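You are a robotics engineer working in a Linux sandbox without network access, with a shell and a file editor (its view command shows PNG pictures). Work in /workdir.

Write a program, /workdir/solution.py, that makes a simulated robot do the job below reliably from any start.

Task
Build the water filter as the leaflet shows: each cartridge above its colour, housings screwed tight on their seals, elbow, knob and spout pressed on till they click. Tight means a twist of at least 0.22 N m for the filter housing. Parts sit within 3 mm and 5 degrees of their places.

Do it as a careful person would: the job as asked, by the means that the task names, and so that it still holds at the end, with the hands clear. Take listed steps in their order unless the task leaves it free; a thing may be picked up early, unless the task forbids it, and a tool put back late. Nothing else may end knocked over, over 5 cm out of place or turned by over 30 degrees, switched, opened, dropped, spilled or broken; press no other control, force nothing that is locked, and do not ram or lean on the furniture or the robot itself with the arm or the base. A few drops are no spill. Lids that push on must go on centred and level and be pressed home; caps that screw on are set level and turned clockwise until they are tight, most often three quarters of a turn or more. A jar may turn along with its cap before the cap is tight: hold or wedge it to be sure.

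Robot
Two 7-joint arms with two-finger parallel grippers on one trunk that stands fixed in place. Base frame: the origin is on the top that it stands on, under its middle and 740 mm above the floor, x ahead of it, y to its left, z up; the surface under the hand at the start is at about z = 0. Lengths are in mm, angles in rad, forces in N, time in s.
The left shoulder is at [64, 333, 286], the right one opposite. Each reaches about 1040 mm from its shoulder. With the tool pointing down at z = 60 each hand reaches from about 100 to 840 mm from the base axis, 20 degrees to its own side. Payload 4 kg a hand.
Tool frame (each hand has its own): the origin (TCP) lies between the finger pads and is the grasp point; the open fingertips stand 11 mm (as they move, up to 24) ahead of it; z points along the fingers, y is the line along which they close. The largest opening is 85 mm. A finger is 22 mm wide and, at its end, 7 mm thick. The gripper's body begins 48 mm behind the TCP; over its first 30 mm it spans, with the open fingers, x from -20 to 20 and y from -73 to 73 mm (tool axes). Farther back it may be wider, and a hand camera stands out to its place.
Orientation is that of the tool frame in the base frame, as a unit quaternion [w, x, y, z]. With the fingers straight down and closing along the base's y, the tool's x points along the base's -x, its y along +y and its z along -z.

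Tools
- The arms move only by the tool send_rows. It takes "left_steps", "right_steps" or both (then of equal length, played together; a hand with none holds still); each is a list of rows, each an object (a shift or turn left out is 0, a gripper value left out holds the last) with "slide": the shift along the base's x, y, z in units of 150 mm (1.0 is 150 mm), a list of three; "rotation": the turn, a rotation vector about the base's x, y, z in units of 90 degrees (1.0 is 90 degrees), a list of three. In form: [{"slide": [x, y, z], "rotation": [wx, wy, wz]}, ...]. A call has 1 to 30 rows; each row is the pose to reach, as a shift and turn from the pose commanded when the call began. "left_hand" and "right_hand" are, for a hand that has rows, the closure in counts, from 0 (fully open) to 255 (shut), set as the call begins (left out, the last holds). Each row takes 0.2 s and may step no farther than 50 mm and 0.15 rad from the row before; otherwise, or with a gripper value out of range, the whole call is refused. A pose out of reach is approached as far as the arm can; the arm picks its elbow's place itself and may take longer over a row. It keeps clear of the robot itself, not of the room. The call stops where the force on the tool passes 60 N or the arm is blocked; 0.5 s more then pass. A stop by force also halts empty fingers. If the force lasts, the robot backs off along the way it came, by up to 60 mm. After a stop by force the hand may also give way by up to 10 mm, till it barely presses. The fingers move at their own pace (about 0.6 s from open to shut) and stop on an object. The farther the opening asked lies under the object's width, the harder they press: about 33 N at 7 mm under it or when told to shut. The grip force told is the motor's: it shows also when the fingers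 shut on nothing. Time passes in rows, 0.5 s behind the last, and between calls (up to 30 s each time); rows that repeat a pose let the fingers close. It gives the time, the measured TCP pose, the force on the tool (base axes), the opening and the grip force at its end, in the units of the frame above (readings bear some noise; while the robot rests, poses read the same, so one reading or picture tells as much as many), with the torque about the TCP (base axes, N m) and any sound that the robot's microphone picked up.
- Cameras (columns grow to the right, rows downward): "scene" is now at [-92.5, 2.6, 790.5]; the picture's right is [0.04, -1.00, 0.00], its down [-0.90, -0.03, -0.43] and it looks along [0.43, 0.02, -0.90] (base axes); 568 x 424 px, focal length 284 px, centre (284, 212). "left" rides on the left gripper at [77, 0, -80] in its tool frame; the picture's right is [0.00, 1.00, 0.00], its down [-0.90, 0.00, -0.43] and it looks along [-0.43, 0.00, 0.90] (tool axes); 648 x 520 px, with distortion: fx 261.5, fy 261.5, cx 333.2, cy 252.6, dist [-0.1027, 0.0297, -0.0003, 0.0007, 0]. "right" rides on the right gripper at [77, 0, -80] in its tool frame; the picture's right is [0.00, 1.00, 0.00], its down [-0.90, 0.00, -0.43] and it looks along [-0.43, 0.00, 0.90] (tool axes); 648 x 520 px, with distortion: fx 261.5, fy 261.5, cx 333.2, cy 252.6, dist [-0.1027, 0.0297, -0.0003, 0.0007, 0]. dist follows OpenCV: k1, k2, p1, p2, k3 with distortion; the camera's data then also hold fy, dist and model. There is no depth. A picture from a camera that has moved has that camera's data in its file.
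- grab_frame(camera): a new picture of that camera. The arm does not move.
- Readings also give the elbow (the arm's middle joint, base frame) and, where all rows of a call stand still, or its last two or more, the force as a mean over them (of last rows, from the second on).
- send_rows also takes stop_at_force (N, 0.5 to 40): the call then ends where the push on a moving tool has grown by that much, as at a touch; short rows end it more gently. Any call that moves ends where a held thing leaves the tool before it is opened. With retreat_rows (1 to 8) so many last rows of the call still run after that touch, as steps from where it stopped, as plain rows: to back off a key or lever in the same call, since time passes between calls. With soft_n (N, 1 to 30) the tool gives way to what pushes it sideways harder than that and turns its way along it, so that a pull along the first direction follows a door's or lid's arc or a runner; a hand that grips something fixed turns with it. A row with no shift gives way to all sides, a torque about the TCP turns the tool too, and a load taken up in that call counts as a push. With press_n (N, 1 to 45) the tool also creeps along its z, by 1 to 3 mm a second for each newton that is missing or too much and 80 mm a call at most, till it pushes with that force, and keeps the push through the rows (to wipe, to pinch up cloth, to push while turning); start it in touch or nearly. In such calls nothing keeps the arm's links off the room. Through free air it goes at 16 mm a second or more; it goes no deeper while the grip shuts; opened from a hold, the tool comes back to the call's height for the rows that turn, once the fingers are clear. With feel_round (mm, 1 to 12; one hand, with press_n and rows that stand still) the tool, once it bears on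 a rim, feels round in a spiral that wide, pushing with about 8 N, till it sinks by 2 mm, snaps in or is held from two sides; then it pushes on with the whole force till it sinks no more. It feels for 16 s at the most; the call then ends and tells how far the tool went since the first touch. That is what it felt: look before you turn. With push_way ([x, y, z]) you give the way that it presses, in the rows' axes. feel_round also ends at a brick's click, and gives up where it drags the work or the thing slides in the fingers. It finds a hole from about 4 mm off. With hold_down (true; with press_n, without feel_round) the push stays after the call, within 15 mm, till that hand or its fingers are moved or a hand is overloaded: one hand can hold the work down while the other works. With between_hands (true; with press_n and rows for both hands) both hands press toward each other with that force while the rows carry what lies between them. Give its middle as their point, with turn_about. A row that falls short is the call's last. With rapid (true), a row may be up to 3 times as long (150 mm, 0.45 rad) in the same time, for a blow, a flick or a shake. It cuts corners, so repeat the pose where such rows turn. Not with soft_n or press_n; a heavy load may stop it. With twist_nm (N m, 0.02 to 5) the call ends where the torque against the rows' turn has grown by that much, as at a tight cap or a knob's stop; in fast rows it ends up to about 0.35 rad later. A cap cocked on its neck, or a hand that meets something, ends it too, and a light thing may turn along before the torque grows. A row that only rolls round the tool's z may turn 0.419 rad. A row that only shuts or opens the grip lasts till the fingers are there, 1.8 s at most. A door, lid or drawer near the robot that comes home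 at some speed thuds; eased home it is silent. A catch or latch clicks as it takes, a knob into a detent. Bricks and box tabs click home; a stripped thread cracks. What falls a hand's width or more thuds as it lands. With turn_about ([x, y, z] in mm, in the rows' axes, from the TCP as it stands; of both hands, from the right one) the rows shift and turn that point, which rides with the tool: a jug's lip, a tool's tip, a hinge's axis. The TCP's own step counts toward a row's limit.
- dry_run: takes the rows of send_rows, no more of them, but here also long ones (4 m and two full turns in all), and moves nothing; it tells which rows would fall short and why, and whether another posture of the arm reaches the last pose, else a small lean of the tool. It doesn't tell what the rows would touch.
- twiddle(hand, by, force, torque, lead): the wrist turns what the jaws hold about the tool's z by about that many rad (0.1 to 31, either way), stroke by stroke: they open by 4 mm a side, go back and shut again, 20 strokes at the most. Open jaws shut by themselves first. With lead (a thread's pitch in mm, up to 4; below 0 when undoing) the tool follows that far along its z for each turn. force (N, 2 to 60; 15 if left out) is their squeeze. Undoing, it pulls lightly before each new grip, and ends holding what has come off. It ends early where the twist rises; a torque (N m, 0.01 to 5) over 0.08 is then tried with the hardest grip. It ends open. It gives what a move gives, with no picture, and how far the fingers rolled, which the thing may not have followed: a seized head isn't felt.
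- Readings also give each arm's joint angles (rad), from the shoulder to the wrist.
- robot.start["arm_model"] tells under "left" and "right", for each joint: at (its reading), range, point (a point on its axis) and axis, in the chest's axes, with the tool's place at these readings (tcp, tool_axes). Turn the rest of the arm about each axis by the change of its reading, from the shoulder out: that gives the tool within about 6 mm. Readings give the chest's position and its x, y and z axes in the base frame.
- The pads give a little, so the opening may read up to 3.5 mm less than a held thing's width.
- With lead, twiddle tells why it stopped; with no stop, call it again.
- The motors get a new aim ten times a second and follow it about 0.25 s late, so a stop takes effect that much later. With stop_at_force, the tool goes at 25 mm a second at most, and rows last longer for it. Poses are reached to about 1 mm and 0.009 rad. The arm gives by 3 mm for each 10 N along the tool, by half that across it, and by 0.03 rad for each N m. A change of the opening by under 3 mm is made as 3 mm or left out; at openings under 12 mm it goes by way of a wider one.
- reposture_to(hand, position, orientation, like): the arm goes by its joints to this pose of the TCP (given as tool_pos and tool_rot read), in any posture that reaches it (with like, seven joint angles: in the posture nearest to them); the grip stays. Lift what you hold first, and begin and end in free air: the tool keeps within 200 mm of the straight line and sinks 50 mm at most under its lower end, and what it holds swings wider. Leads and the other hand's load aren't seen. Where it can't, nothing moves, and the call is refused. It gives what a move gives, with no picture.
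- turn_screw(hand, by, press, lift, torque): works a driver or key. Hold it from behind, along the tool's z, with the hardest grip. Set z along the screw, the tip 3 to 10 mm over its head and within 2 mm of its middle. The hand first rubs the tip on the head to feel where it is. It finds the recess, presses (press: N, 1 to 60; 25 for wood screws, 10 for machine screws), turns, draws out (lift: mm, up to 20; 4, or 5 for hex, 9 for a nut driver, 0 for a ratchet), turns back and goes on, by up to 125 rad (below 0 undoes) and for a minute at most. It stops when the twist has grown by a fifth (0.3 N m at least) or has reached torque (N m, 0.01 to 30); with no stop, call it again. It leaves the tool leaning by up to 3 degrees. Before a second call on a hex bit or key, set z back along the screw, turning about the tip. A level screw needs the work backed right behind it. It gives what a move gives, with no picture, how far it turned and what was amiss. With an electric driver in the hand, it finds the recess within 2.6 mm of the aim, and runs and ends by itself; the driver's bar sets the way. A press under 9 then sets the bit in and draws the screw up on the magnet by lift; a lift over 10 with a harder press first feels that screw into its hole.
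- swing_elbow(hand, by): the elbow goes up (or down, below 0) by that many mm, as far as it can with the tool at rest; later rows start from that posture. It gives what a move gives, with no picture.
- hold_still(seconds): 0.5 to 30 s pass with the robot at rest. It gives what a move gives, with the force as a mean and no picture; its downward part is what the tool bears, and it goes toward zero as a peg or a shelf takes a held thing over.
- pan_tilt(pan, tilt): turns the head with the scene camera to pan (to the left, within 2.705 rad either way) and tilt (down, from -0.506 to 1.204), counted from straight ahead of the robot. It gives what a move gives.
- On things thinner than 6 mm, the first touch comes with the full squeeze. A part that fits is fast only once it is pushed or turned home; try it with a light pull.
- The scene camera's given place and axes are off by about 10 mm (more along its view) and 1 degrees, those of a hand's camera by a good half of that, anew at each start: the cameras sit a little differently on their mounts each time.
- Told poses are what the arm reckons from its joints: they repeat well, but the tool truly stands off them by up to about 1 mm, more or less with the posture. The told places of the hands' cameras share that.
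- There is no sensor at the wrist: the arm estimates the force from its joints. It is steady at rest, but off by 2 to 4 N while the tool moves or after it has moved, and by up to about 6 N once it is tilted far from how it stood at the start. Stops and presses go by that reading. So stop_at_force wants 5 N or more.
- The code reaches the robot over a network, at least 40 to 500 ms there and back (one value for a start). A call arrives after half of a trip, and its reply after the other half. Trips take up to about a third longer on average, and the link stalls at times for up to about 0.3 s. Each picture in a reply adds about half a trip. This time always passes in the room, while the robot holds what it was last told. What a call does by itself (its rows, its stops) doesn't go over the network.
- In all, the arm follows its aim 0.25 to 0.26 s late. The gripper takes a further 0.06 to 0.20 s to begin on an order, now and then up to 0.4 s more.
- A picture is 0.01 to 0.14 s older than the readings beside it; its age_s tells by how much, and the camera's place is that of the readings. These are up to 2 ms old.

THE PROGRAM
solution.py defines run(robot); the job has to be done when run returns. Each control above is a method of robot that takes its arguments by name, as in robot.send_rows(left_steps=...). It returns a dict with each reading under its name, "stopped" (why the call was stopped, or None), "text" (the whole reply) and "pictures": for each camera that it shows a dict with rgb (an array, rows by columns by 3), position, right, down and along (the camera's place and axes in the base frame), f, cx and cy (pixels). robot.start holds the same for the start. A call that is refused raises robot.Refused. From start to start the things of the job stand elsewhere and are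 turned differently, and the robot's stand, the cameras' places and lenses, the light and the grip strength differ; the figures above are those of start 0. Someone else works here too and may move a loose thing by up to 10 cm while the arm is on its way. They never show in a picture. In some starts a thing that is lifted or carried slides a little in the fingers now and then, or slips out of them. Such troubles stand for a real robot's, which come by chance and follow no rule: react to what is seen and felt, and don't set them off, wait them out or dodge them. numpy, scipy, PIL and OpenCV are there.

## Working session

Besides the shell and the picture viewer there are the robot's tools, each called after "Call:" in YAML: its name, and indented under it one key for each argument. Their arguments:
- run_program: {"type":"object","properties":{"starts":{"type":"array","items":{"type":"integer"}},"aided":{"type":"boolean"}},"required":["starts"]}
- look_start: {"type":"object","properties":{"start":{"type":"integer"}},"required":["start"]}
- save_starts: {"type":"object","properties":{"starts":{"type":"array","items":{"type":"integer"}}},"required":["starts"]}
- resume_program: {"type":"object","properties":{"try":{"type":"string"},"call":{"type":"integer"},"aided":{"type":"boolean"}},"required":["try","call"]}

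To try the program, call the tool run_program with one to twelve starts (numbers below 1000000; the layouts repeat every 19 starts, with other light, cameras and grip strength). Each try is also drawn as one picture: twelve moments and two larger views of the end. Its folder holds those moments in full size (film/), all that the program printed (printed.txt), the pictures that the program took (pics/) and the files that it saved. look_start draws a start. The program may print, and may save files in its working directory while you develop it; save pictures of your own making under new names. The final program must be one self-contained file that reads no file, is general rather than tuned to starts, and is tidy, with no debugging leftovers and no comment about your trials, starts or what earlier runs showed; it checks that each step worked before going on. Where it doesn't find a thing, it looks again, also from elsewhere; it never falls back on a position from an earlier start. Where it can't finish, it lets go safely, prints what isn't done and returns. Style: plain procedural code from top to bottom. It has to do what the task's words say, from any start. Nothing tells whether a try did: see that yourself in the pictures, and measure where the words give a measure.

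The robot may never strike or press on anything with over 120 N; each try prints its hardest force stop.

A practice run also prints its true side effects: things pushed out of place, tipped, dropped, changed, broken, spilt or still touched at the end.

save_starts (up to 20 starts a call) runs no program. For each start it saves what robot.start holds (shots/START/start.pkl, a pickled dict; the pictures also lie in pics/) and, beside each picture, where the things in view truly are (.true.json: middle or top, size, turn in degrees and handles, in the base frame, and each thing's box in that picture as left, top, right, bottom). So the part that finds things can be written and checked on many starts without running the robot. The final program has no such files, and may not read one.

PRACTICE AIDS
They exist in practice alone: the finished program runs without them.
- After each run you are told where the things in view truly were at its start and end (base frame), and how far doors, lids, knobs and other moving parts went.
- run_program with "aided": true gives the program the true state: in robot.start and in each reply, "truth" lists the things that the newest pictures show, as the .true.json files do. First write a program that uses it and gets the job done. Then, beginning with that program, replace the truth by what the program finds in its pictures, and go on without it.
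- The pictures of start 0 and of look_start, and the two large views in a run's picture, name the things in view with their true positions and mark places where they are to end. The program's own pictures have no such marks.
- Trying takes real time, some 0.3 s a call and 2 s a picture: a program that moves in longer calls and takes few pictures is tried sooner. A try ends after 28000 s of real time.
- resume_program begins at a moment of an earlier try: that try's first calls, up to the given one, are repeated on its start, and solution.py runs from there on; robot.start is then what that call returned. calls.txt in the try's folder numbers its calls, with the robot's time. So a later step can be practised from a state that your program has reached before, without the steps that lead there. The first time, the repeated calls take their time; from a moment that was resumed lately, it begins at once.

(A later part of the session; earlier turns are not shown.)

```bash
cd /workdir/dev/src; cat 00* 2>/dev/null; cat 10_shapes.py 20_arms.py
```

```text
"""Builds the water filter: seals, cartridges, housings, knob, elbow and spout, in the leaflet's order.

Lengths are in mm. A pose is a 4 x 4 matrix. A part's own frame has its origin at the end that goes
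down and z up along its axis; x points along the elbow's branch and the spout's hook.
"""
from functools import cache
from itertools import product
from types import SimpleNamespace

import cv2
import numpy as np
from scipy import ndimage
from scipy.spatial.transform import Rotation

HANDS = ("left", "right")
UP = np.array([0.0, 0.0, 1.0])
S = SimpleNamespace()  # what the robot knows in the current run


class Setback(Exception):
    """A step that did not work and may be tried again."""


# ---------------------------------------------------------------- poses

def shift(x=0.0, y=0.0, z=0.0):
    pose = np.eye(4)
    pose[:3, 3] = x, y, z
    return pose


def turn(axis, degrees):
    pose = np.eye(4)
    pose[:3, :3] = Rotation.from_euler(axis, degrees, degrees=True).as_matrix()
    return pose


def twist(six):
    """The pose for a shift and a rotation vector, the latter in hundredths of a radian."""
    pose = shift(*six[:3])
    pose[:3, :3] = cv2.Rodrigues(np.asarray(six[3:6], float) / 100)[0]
    return pose


def inverse(pose):
    return np.linalg.inv(pose)


def place(pose, points):
    return points @ np.swapaxes(pose[..., :3, :3], -1, -2) + pose[..., None, :3, 3]


def unit(vector):
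    return vector / (np.linalg.norm(vector, axis=-1, keepdims=True) + 1e-12)


def frame_along(origin, axis):
    """A frame with z along the axis and x level."""
    z = unit(np.asarray(axis, float))
    x = unit(np.cross(UP, z)) if abs(z[2]) < 0.999 else unit(np.array([1.0, 0, 0]) - z[0] * z)
    pose = shift(*origin)
    pose[:3, :3] = np.c_[x, np.cross(z, x), z]
    return pose


def heading(vector):
    return np.degrees(np.arctan2(vector[1], vector[0]))


def angle_between(a, b):
    return np.degrees(np.arccos(np.clip(unit(a) @ unit(b), -1, 1)))


# ---------------------------------------------------------------- shapes

def turned(profile, pose=np.eye(4), sides=40):
    """A convex piece turned from (radius, height) pairs: its hull points and a cylinder round it."""
    a = np.arange(sides) * 2 * np.pi / sides
    points = np.vstack([np.c_[r * np.cos(a), r * np.sin(a), np.full(sides, z)] for r, z in profile])
    radius, (low, high) = max(r for r, _ in profile), (profile[0][1], profile[-1][1])
    return SimpleNamespace(points=place(pose, points), pose=pose @ shift(z=(low + high) / 2),
                           half=np.array([radius, (high - low) / 2]), link=False)


def rod(a, b, radius, sides=20):
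    a, b = np.array(a, float), np.array(b, float)
    return turned([(radius, 0), (radius, np.linalg.norm(b - a))], frame_along(a, b - a), sides)


def rim(x, y, z, radius):
    return turned([(radius, 0)], shift(x, y, z))


def block(low, high, pose=np.eye(4), rounded=0.0):
    corners = np.stack(np.meshgrid(*zip(low, high)), -1).reshape(-1, 3).astype(float)
    middle = corners.mean(0)
    if rounded:
        ball = unit(np.stack(np.meshgrid(*[(0, 1, 2.4)] * 3), -1).reshape(-1, 3)[1:])
        corners = np.vstack([corner + np.sign(corner - middle) * (ball - 1) * rounded for corner in corners])
    return SimpleNamespace(points=place(pose, corners), pose=pose @ shift(*middle), half=np.subtract(high, low) / 2, link=False)


def chain(points, radius):
    """Rods from point to point, whose ends show no edges."""
    links = [rod(a, b, radius, 16) for a, b in zip(points, points[1:])]
    for link in links:
        link.link = True
    return links


HOOK = [(25.8 - 25.8 * np.cos(a), 0, 98.3 + 25.8 * np.sin(a)) for a in np.linspace(0, np.pi, 9)]
LOOP = [(25 * np.cos(a), 25 * np.sin(a), 2.7) for a in np.linspace(0, 2 * np.pi, 21)]
SHAPES = {
    "seal": chain(LOOP, 2.8),
    "cartridge": [turned([(16.5, 0), (16.5, 6)]), turned([(16, 6), (16, 74)]), turned([(16.5, 74), (16.5, 80)])],
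    "housing": [turned([(27.2, 0), (27.2, 17.5)]), turned([(24.7, 17.5), (24.7, 80.5), (22.5, 87.8), (18.5, 91.5)])],
    "knob": [turned([(13.1, 0), (13.1, 21.8), (11.5, 23)])],
    "elbow": [turned([(4, 0), (4.7, 1), (4.7, 13.4)], sides=20), turned([(8.6, 13.4), (8.6, 39.5), (6.9, 41.3)]),
              rod((0, 0, 31.8), (25.7, 0, 31.8), 6.5)],
    "spout": [turned([(3.6, 0), (4.2, 1), (4.2, 13)], sides=20), turned([(11, 13), (11, 41.5)]),
              *chain([(0, 0, 41.5), *HOOK, (51.6, 0, 87)], 3.5)],
}

# The base's frame lies on the table under its middle: x to the back, y towards the inlet.
DECK, NECK_TOP = 34.0, 50.0
NECKS = (85.0, 0.0, -85.0)
INLET, STEM, OUTLET = (0.0, 143.0), (-24.0, -143.0), (24.0, -145.0)
SHAPES["base"] = [block((-44.3, -164.3, 3), (44.3, 164.3, DECK), rounded=2.2),
                  *[rod((0, y, DECK), (0, y, NECK_TOP), 21.4, 40) for y in NECKS],
                  *[rod((*spot, DECK), (*spot, NECK_TOP), 11.7, 40) for spot in (INLET, OUTLET)],
                  rod((*STEM, 37), (*STEM, NECK_TOP), 3.4)]

# The seal board has two rails under each seal, and at each end a socket that a stem can stand in.
STANDS, STAND_TOP, RAIL_TOP, STEM_LENGTH = (150.0, -150.0), 24.0, 16.0, 13.0
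SHAPES["board"] = [block((-33.3, -169.4, 0), (33.3, 169.4, 8.5)),
                   *[rod((0, y, 8.5), (0, y, STAND_TOP), 12.8, 40) for y in STANDS],
                   *[block((x - 2.4, y - 30, 8.5), (x + 2.4, y + 30, RAIL_TOP)) for x in (-10.2, 10.2) for y in NECKS]]

# The rims of holes, which show in pictures besides the outlines.
RIMS = {
    "base": [rim(*INLET, NECK_TOP, 5.6), rim(*OUTLET, NECK_TOP, 6.5), *[rim(0, y, NECK_TOP, 17.9) for y in NECKS]],
    "board": [rim(0, y, STAND_TOP, 5.4) for y in STANDS],
    "cartridge": [rim(0, 0, z, 5) for z in (1.5, 78.5)],
}


def depth_field(piece, pose, points):
    """The signed distance of the points from a piece of a thing that has this pose."""
    own = pose @ piece.pose
    local = (points - own[:3, 3]) @ own[:3, :3]
    if len(piece.half) == 2:
        local = np.stack([np.hypot(local[..., 0], local[..., 1]), local[..., 2]], -1)
    out = np.abs(local) - piece.half
    return np.linalg.norm(np.maximum(out, 0), axis=-1) + np.minimum(out.max(-1), 0)


def balls_of(kind):
    """Spheres (x, y, z, radius) that roughly fill a part."""
    balls = []
    for piece in SHAPES[kind]:
        radius, half = piece.half
        reach = max(half - 0.6 * radius, 0)
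        for z in np.linspace(-reach, reach, int(2 * reach / radius) + 2):
            balls.append([*place(piece.pose, np.array([[0, 0, z]]))[0], radius])
    return np.array(balls)


# ---------------------------------------------------------------- the arms

OPEN = 85.0
TRUNK = [rod((0, 0, 0), (0, 0, 90), 50), block((-100, -27, 86), (73, 27, 110)),
         rod((0, 0, 100), (-110, 0, 760), 32), rod((-110, 0, 700), (-110, 0, 900), 100),
         *[rod((60, y, 0), (60, y, 330), 54) for y in (330, -330)]]
BESIDE = {hand: [rod((60, y, 250), (60, y, 1000), 72)] for hand, y in zip(HANDS, (-330, 330))}  # the other arm, parked


def tip_reach(width):
    """How far the fingertips stand ahead of the tool's origin at an opening."""
    return np.sqrt(57.15 ** 2 - (width / 2 - 4.9) ** 2) - 32


def finger_balls(width):
    """Spheres in the tool's frame that fill both fingers with their links."""
    y, z = width / 2, tip_reach(width)
    one = [(x, y + t, z, 0) for x in (-11, 11) for t in (0, 7)]
    one += [(x, y + 3.5, z - d, 3.5) for x in (-7.5, 0, 7.5) for d in (3.5, 12, 22, 33)]
    one += [(0, y + 8, z - d, 7) for d in (12, 22, 32)]
    one += [(x, y + t, z - d, 9) for x in (-7, 7) for t, d in ((9, 44), (24, 50))]
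    one += [(x, (y + 24) * (1 - k) + 60 * k, (z - 50) * (1 - k) - 82 * k, 10) for x in (-6, 6) for k in (0.5, 1)]
    one += [(x, (y + 9) / 2 + 6, (z - 44) / 2 - 38, 9) for x in (-11, 11)]
    one = np.array(one)
    return np.vstack([one, one * [1, -1, 1, 1]])


HAND_BALLS = np.array([(0, y, -64, 17) for y in (-16, 0, 16)] + [(0, y, -86, 21) for y in (-25, 25)]
                      + [(0, 0, z, 41) for z in (-120, -155, -190, -225, -260)]
                      + [(-43, y, z, 17) for y in (-7, 7) for z in (-93, -106)]
                      + [(80, 0, -97, 26), (50, 0, -112, 12)] + [(60, y, -153, 21) for y in (-28, 0, 28)], float)


def hand_balls(width):
    return np.vstack([finger_balls(width), HAND_BALLS])


def learn_arm(model, chest):
    axes = unit(np.array(model["axis"], float))
    cross = np.array([np.cross(np.eye(3), axis) for axis in axes])
    tool = shift(*(np.array(model["tcp"]) + chest))
    tool[:3, :3] = Rotation.from_matrix(np.array(model["tool_axes"]).T).as_matrix()
    return SimpleNamespace(at=np.array(model["at"]), axes=axes, cross=cross, tool=tool,
                           points=np.array(model["point"]) + chest, limits=np.array(model["range"]))


def forward(hand, joints):
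    """Tool poses, joint places and joint axes for rows of joint angles."""
    arm = S.arms[hand]
    change = np.atleast_2d(joints) - arm.at
    pose = np.tile(np.eye(4), (len(change), 1, 1))
    points, axes = [], []
    for i, (k, point) in enumerate(zip(arm.cross, arm.points)):
        points.append(pose[:, :3, :3] @ point + pose[:, :3, 3])
        axes.append(pose[:, :3, :3] @ arm.axes[i])
        a = change[:, i, None, None]
        step = np.eye(3) + np.sin(a) * k + (1 - np.cos(a)) * (k @ k)
        pose[:, :3, :3] = pose[:, :3, :3] @ step
        pose[:, :3, 3] = points[-1] - pose[:, :3, :3] @ point
    return pose @ arm.tool, np.stack(points, 1), np.stack(axes, 1)


def converge(hand, joints, goals, rounds):
    """Moves rows of joint angles the least way to the goal poses; also gives what is left, in mm."""
    for k in range(rounds + 1):
        tool, points, axes = forward(hand, joints)
        spin = 0.5 * np.cross(tool[:, :3, :3], goals[..., :3, :3], axis=-2).sum(-1)
        error = np.c_[(goals[..., :3, 3] - tool[:, :3, 3]) / 1000, spin]
        if k == rounds:
            return joints, np.linalg.norm(error, axis=1) * 1000
        jac = np.concatenate([np.cross(axes, tool[:, None, :3, 3] - points) / 1000, axes], 2)
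        gain = np.linalg.solve(np.swapaxes(jac, 1, 2) @ jac + 1e-5 * np.eye(6), error[..., None])
        joints = joints + np.clip((jac @ gain)[..., 0], -0.3, 0.3)


def zyz_angles(rot):
    """Both sets of z-y-z angles of rotation matrices."""
    first = np.stack([np.arctan2(rot[..., 1, 2], rot[..., 0, 2]), np.arccos(np.clip(rot[..., 2, 2], -1, 1)),
                      np.arctan2(rot[..., 2, 1], -rot[..., 2, 0])], -1)
    second = np.stack([first[..., 0] + np.pi, -first[..., 1], first[..., 2] + np.pi], -1)
    return first, second


def postures(hand, goals):
    """Joint angles that reach the goal poses with the elbow swung to several places, and their goals' numbers."""
    tool, points, axes = (v[0] for v in forward(hand, np.zeros(7)))
    shoulder = np.r_[points[0, :2], points[1, 2]]
    upper, fore, reach = np.diff([points[1, 2], points[3, 2], points[5, 2], tool[2, 3]])
    swings = np.radians([0, -20, 20, -40, 40, -62, 62, -85, 85])
    index, swing = np.repeat(np.arange(len(goals)), len(swings)), np.tile(swings, len(goals))[:, None]
    span = goals[index, :3, 3] - reach * goals[index, :3, 2] - shoulder
    far = np.linalg.norm(span, axis=1, keepdims=True)
    keep = (far[:, 0] > 235) & (far[:, 0] < upper + fore - 8)
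    index, swing, far, along = index[keep], swing[keep], far[keep], unit(span[keep])
    side = unit(np.cross(UP, along))
    out = np.cross(along, side) * np.cos(swing) + side * np.sin(swing)
    cos = (upper ** 2 + far ** 2 - fore ** 2) / (2 * upper * far)
    z3, y3 = cos * along + np.sqrt(1 - cos ** 2) * out, np.cross(out, along)
    z4 = unit(far * along - upper * z3)
    bend = np.arccos((z3 * z4).sum(1, keepdims=True))
    wrist = np.stack([np.cross(y3, z4), y3, z4], 1) @ goals[index, :3, :3] @ tool[:3, :3].T
    rows = np.vstack([np.c_[a, bend, b] for a in zyz_angles(np.stack([np.cross(y3, z3), y3, z3], 2))
                      for b in zyz_angles(wrist)])
    rows = (rows * np.sign(axes.sum(1)) + np.pi) % (2 * np.pi) - np.pi
    index = np.tile(index, 4)
    keep = joint_room(hand, rows) > -0.05
    if not keep.any():
        return rows[keep], index[keep]
    rows, left = converge(hand, rows[keep], goals[index[keep]], 4)
    return rows[left < 1], index[keep][left < 1]


def joint_room(hand, joints):
    """How far the nearest joint is from its stop, in rad."""
    limits = S.arms[hand].limits
    return np.minimum(joints - limits[:, 0], limits[:, 1] - joints).min(-1)


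def arm_balls(points, axes):
    """Centres and radii of spheres that fill the upper arm and the forearm."""
    k = np.array([0.3, 0.5, 0.7, 0.88])[:, None]
    shoulder, elbow, wrist = points[:, 1, None], points[:, 3, None], points[:, 5, None]
    sides = np.array([-1.0, 1.0])[:, None]
    centres = [shoulder + k * (elbow - shoulder), elbow + 28 * sides * axes[:, 3, None],
               elbow + k * (wrist - elbow), wrist + 20 * sides * axes[:, 5, None]]
    return np.concatenate(centres, 1), np.array([54] * 4 + [52] * 2 + [50, 46, 44, 44] + [42] * 2, float)


def other_hand(hand):
    return HANDS[1 - HANDS.index(hand)]


def tool_pose(hand):
    w, x, y, z = S.read[hand + "_tool_rot"]
    pose = shift(*S.read[hand + "_tool_pos"])
    pose[:3, :3] = Rotation.from_quat([x, y, z, w]).as_matrix()
    return pose


def joints_of(hand):
    return np.array(S.read[hand + "_joint angles"])


def width_of(hand):
    return S.read[hand + "_grip_width"]


# ---------------------------------------------------------------- keeping clear

FAR = 40.0  # gaps wider than this are all the same
CEILING = 1150.0  # a lamp hangs over the table


def gap_to_pieces(pieces, pose, centres, radii, gap):
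    """Lowers the spheres' gaps to their distances from the pieces."""
    corners = place(pose, np.vstack([piece.points for piece in pieces]))
    reach = (radii + FAR)[:, None]
    near = np.flatnonzero(((centres > corners.min(0) - reach) & (centres < corners.max(0) + reach)).all(1))
    if len(near):
        for piece in pieces:
            gap[near] = np.minimum(gap[near], depth_field(piece, pose, centres[near]) - radii[near])


def room_gap(centres, radii, skip=None, table=True):
    """The least gap, for each row of spheres, to the table, the room and all things but the skipped one."""
    shape = centres.shape[:-1]
    centres, radii = centres.reshape(-1, 3), np.broadcast_to(radii, shape).ravel()
    gap = np.minimum(FAR, np.minimum(S.wall - centres[:, 1], CEILING - centres[:, 2]) - radii)
    if table:
        gap = np.minimum(gap, centres[:, 2] - radii)
    if S.furniture:
        gap_to_pieces(S.furniture, np.eye(4), centres, radii, gap)
    if S.clutter is not None:
        cells = ((centres - S.clutter.origin) / S.clutter.cell).T
        near = np.flatnonzero(((cells >= 0) & (cells <= np.array(S.clutter.field.shape)[:, None] - 1)).all(0))
        gap[near] = np.minimum(gap[near], ndimage.map_coordinates(S.clutter.field, cells[:, near], order=1) - radii[near])
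    for thing in S.things:
        if thing is not skip and thing.pose is not None:
            gap_to_pieces(SHAPES[thing.kind], thing.pose, centres, radii, gap)
    return gap.reshape(shape).min(-1)


def trunk_gap(centres, radii, limbs=()):
    """The least gap, for each row of spheres, to the trunk, the arms' feet and these limbs."""
    shape = centres.shape[:-1]
    centres, radii = centres.reshape(-1, 3), np.broadcast_to(radii, shape).ravel()
    gap = np.full(len(radii), FAR)
    for piece in (*TRUNK, *limbs):
        gap_to_pieces([piece], np.eye(4), centres, radii, gap)
    return gap.reshape(shape).min(-1)


def limbs_of(hand):
    """Rods that cover an arm as it stands now."""
    tool, points, _ = (v[0] for v in forward(hand, joints_of(hand)))
    ends = [*points[[1, 3, 5]], tool[:3, 3]]
    return ([rod(a, b, radius, 6) for a, b, radius in zip(ends, ends[1:], (70, 70, 100))]
            + [rod(point - 70 * UP, point + 70 * UP, 70, 6) for point in ends[:3]])


def limb_gap(hand, joints, others):
    """The least gap of the arm's links, and of the hand to its own upper arm."""
    tool, points, axes = forward(hand, joints)
    centres, radii = arm_balls(points, axes)
    grip = place(tool, HAND_BALLS[:, :3])
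    own = np.linalg.norm(grip[:, :, None] - centres[:, None, :4], axis=-1) - HAND_BALLS[:, 3, None] - radii[:4]
    return np.minimum.reduce([room_gap(centres, radii), trunk_gap(centres[:, 1:], radii[1:], others), own.min((1, 2))])


def hand_gap(tools, balls, others):
    centres = place(tools, balls[:, :3])
    return np.minimum(room_gap(centres, balls[:, 3]), trunk_gap(centres, balls[:, 3], others))


def carried_balls(hand):
    """Spheres in the tool's frame for the hand as it is now, with what it holds."""
    balls, held = hand_balls(width_of(hand)), S.held[hand]
    if held:
        own = balls_of(held.kind)
        balls = np.vstack([balls, np.c_[place(held.in_hand, own[:, :3]), own[:, 3]]])
    return balls


def rank_ways(hand, ways, costs):
    """Of several ways, each a list of tool poses to pass in straight lines, those that the arm can take, the best first.

    Each comes as its total cost, its number and the joint angles at its first pose.
    """
    if not len(ways):
        return []
    ways = np.array(ways)
    rows, index = postures(hand, ways[:, 0])
    now, room, gap, bent = rows, joint_room(hand, rows), np.full(len(rows), FAR), np.abs(rows[:, 5])
    for leg in range(ways.shape[1]):
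        for k in (1 / 3, 2 / 3, 1) if leg and len(rows) else ():
            now, left = converge(hand, now, ways[index, leg - 1] * (1 - k) + ways[index, leg] * k, 2)
            room = np.minimum(room, np.where(left < 2, joint_room(hand, now), -1))
            bent = np.minimum(bent, np.abs(now[:, 5]))
        keep = room > 0.1
        if keep.any():
            gap[keep] = np.minimum(gap[keep], limb_gap(hand, now[keep], BESIDE[hand]))
        rows, now, index, room, gap, bent = (v[keep & (gap > 8)] for v in (rows, now, index, room, gap, bent))
    score = (np.array(costs, float)[index] + 6 * np.maximum(0.45 - room, 0) + 0.08 * np.maximum(30 - gap, 0)
             + 5 * np.maximum(0.4 - bent, 0) + 1.5 * np.maximum(0.7 - now[:, 3], 0)
             + 0.25 * np.linalg.norm(rows - joints_of(hand), axis=1) + 0.5 * np.abs(rows[:, 1]))
    order = np.argsort(score)
    return [(score[k], index[k], rows[k]) for k in order[np.sort(np.unique(index[order], return_index=True)[1])]]


# ---------------------------------------------------------------- moving

def call(name, **arguments):
    reply = getattr(S.robot, name)(**arguments)
    S.read.update({key: value for key, value in reply.items() if key != "pictures"})
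    note_call(name, arguments, reply)  #dev
    for hand, thing in S.held.items():
        if thing and width_of(hand) < thing.width - 4:
            S.held[hand], thing.last_seen = None, tool_pose(hand)[:2, 3]
            raise Setback(f"the {thing.name} slipped out of the fingers")
    return reply


def send(hand, rows, width=None, **options):
    """Sends rows of (shift in mm, rotation vector in rad), with an opening in mm."""
    options[hand + "_steps"] = [{"slide": [float(v) / 150 for v in slide], "rotation": [float(v) * 2 / np.pi for v in spin]}
                                for slide, spin in rows]
    if width is not None:
        options[hand + "_hand"] = int(np.clip(round((OPEN + 0.2 - width) * 3), 0, 255))
    return call("send_rows", **options)


def stand_still(count):
    return [(np.zeros(3), np.zeros(3))] * count


def glide(hand, goal, step=20.0, **options):
    """Moves the tool in a straight line."""
    now = tool_pose(hand)
    slide, spin = goal[:3, 3] - now[:3, 3], Rotation.from_matrix(goal[:3, :3] @ now[:3, :3].T).as_rotvec()
    count = int(np.clip(np.ceil(max(np.linalg.norm(slide) / step, np.linalg.norm(spin) / 0.1)), 1, 30))
    return send(hand, [(slide * k / count, spin * k / count) for k in range(1, count + 1)], **options)


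def set_width(hand, width):
    return send(hand, stand_still(1), width)


def leg_gap(hand, start, end, balls, others):
    """The gaps along a straight way in joint space."""
    count = int(np.abs(end - start).max() / 0.04) + 2
    rows = np.linspace(start, end, count)
    return np.minimum(limb_gap(hand, rows, others), hand_gap(forward(hand, rows)[0], balls, others))


def find_route(hand, start, end):
    """Joint angles to pass between two postures, so that nothing is touched."""
    balls, others = carried_balls(hand), limbs_of(other_hand(hand))
    ends = [leg_gap(hand, q, q, balls, others)[0] for q in (start, end)]

    def free(a, b):
        gaps = leg_gap(hand, a, b, balls, others)
        rows = np.linspace(a, b, len(gaps))
        need = [gap - 2 + 20 * np.abs(rows - q).max(1) for gap, q in zip(ends, (start, end))]
        return (gaps >= np.minimum.reduce([*need, np.full(len(gaps), 20.0)])).all()

    if free(start, end):
        return [end]
    trees = [[[start]], [[end]]]
    for tree, q in zip(trees, (start, end)):
        pose = forward(hand, q)[0]
        for rise in ((0, 0, 70), (0, -30, 140), (-40, -60, 220)):
            via = converge(hand, q[None], shift(*rise) @ pose, 6)[0][0]
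            if joint_room(hand, via) > 0.05 and free(tree[-1][-1], via):
                tree.append(tree[-1] + [via])
    pairs = sorted(((a, b) for a in trees[0] for b in trees[1]), key=lambda pair: len(pair[0]) + len(pair[1]))
    for a, b in pairs[1:]:
        if free(a[-1], b[-1]):
            return a[1:] + b[::-1]
    limits = S.arms[hand].limits
    for attempt in range(400):
        mix = S.dice.random()
        via = start * mix + end * (1 - mix) + S.dice.normal(0, 0.25 + attempt / 400, 7)
        via = np.clip(via, limits[:, 0] + 0.1, limits[:, 1] - 0.1)
        if leg_gap(hand, via, via, balls, others)[0] < 25:
            continue
        links = []
        for tree in trees:
            nearest = sorted(tree, key=lambda path: np.linalg.norm(path[-1] - via) + 0.3 * len(path))[:2]
            links.append(next((path for path in nearest if free(path[-1], via)), None))
            if links[-1]:
                tree.append(links[-1] + [via])
        if all(links):
            return links[0][1:] + [via] + links[1][::-1]
    raise Setback(f"no clear way for the {hand} arm")


def swing_to(hand, joints, pose=None, depth=0):
    """Goes straight through joint space, in pieces along which the tool stays near a straight line."""
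    rows = np.linspace(joints_of(hand), joints, 13)
    tools = forward(hand, rows)[0]
    points = tools[:, :3, 3]
    bulge = np.linalg.norm(points - np.linspace(points[0], points[-1], 13), axis=1).max()
    if bulge < 150 and points[:, 2].min() > points[[0, -1], 2].min() - 30:
        goal = tools[-1] if pose is None else pose
        x, y, z, w = Rotation.from_matrix(goal[:3, :3]).as_quat()
        try:
            reply = call("reposture_to", hand=hand, position=[float(v) for v in goal[:3, 3]],
                         orientation=[float(v) for v in (w, x, y, z)], like=[float(v) for v in joints])
            if reply["stopped"]:
                raise Setback(reply["stopped"])
            return
        except S.robot.Refused as refusal:
            if depth >= 3:
                raise Setback(str(refusal))
    swing_to(hand, rows[6], None, depth + 1)
    swing_to(hand, joints, pose, depth + 1)


def follow_route(hand, joints, pose=None):
    route = find_route(hand, joints_of(hand), joints)
    for via in route[:-1]:
        swing_to(hand, via)
    swing_to(hand, joints, pose)


def park(hand):
    """Raises an arm upright, out of the other arm's way and out of the head's view."""
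    now, limits = joints_of(hand), S.arms[hand].limits
    if forward(hand, now)[1][0, 5, 2] > 930:
        return
    steps = np.linspace(-2.4, 2.4, 9)
    rows = np.array([[now[0] + a, 0.04 * np.sign(now[1]), now[2] + b, 0.6, now[4] + c, bend, now[6]]
                     for a in steps for b in steps[2:-2] for c in steps[2:-2] for bend in (-1.3, 1.3)])
    rows = np.clip(rows, limits[:, 0] + 0.2, limits[:, 1] - 0.2)
    others, tools = limbs_of(other_hand(hand)), forward(hand, rows)[0]
    gap = np.minimum(limb_gap(hand, rows, others), hand_gap(tools, carried_balls(hand), others))
    inward = np.maximum(200 - tools[:, 1, 3] * (1 if hand == "left" else -1), 0)
    cost = np.linalg.norm(rows - now, axis=1) + 0.3 * (FAR - gap) + 0.01 * inward + 0.02 * np.maximum(900 - tools[:, 2, 3], 0)
    follow_route(hand, rows[np.argmin(cost)])


def travel(hand, joints, pose):
    park(other_hand(hand))
    follow_route(hand, joints, pose)


def go_to_one_of(hand, poses, costs, margin=15):
    """Takes the tool to the best of some poses that is clear, and tells whether there was one."""
    poses = np.array(poses)
    gaps = hand_gap(poses, carried_balls(hand), BESIDE[hand])
    poses, costs = poses[gaps > margin], (costs + 0.03 * (FAR - gaps))[gaps > margin]
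    for _, index, joints in rank_ways(hand, poses[:, None], costs):
        travel(hand, joints, poses[index])
        return True
    return False
```

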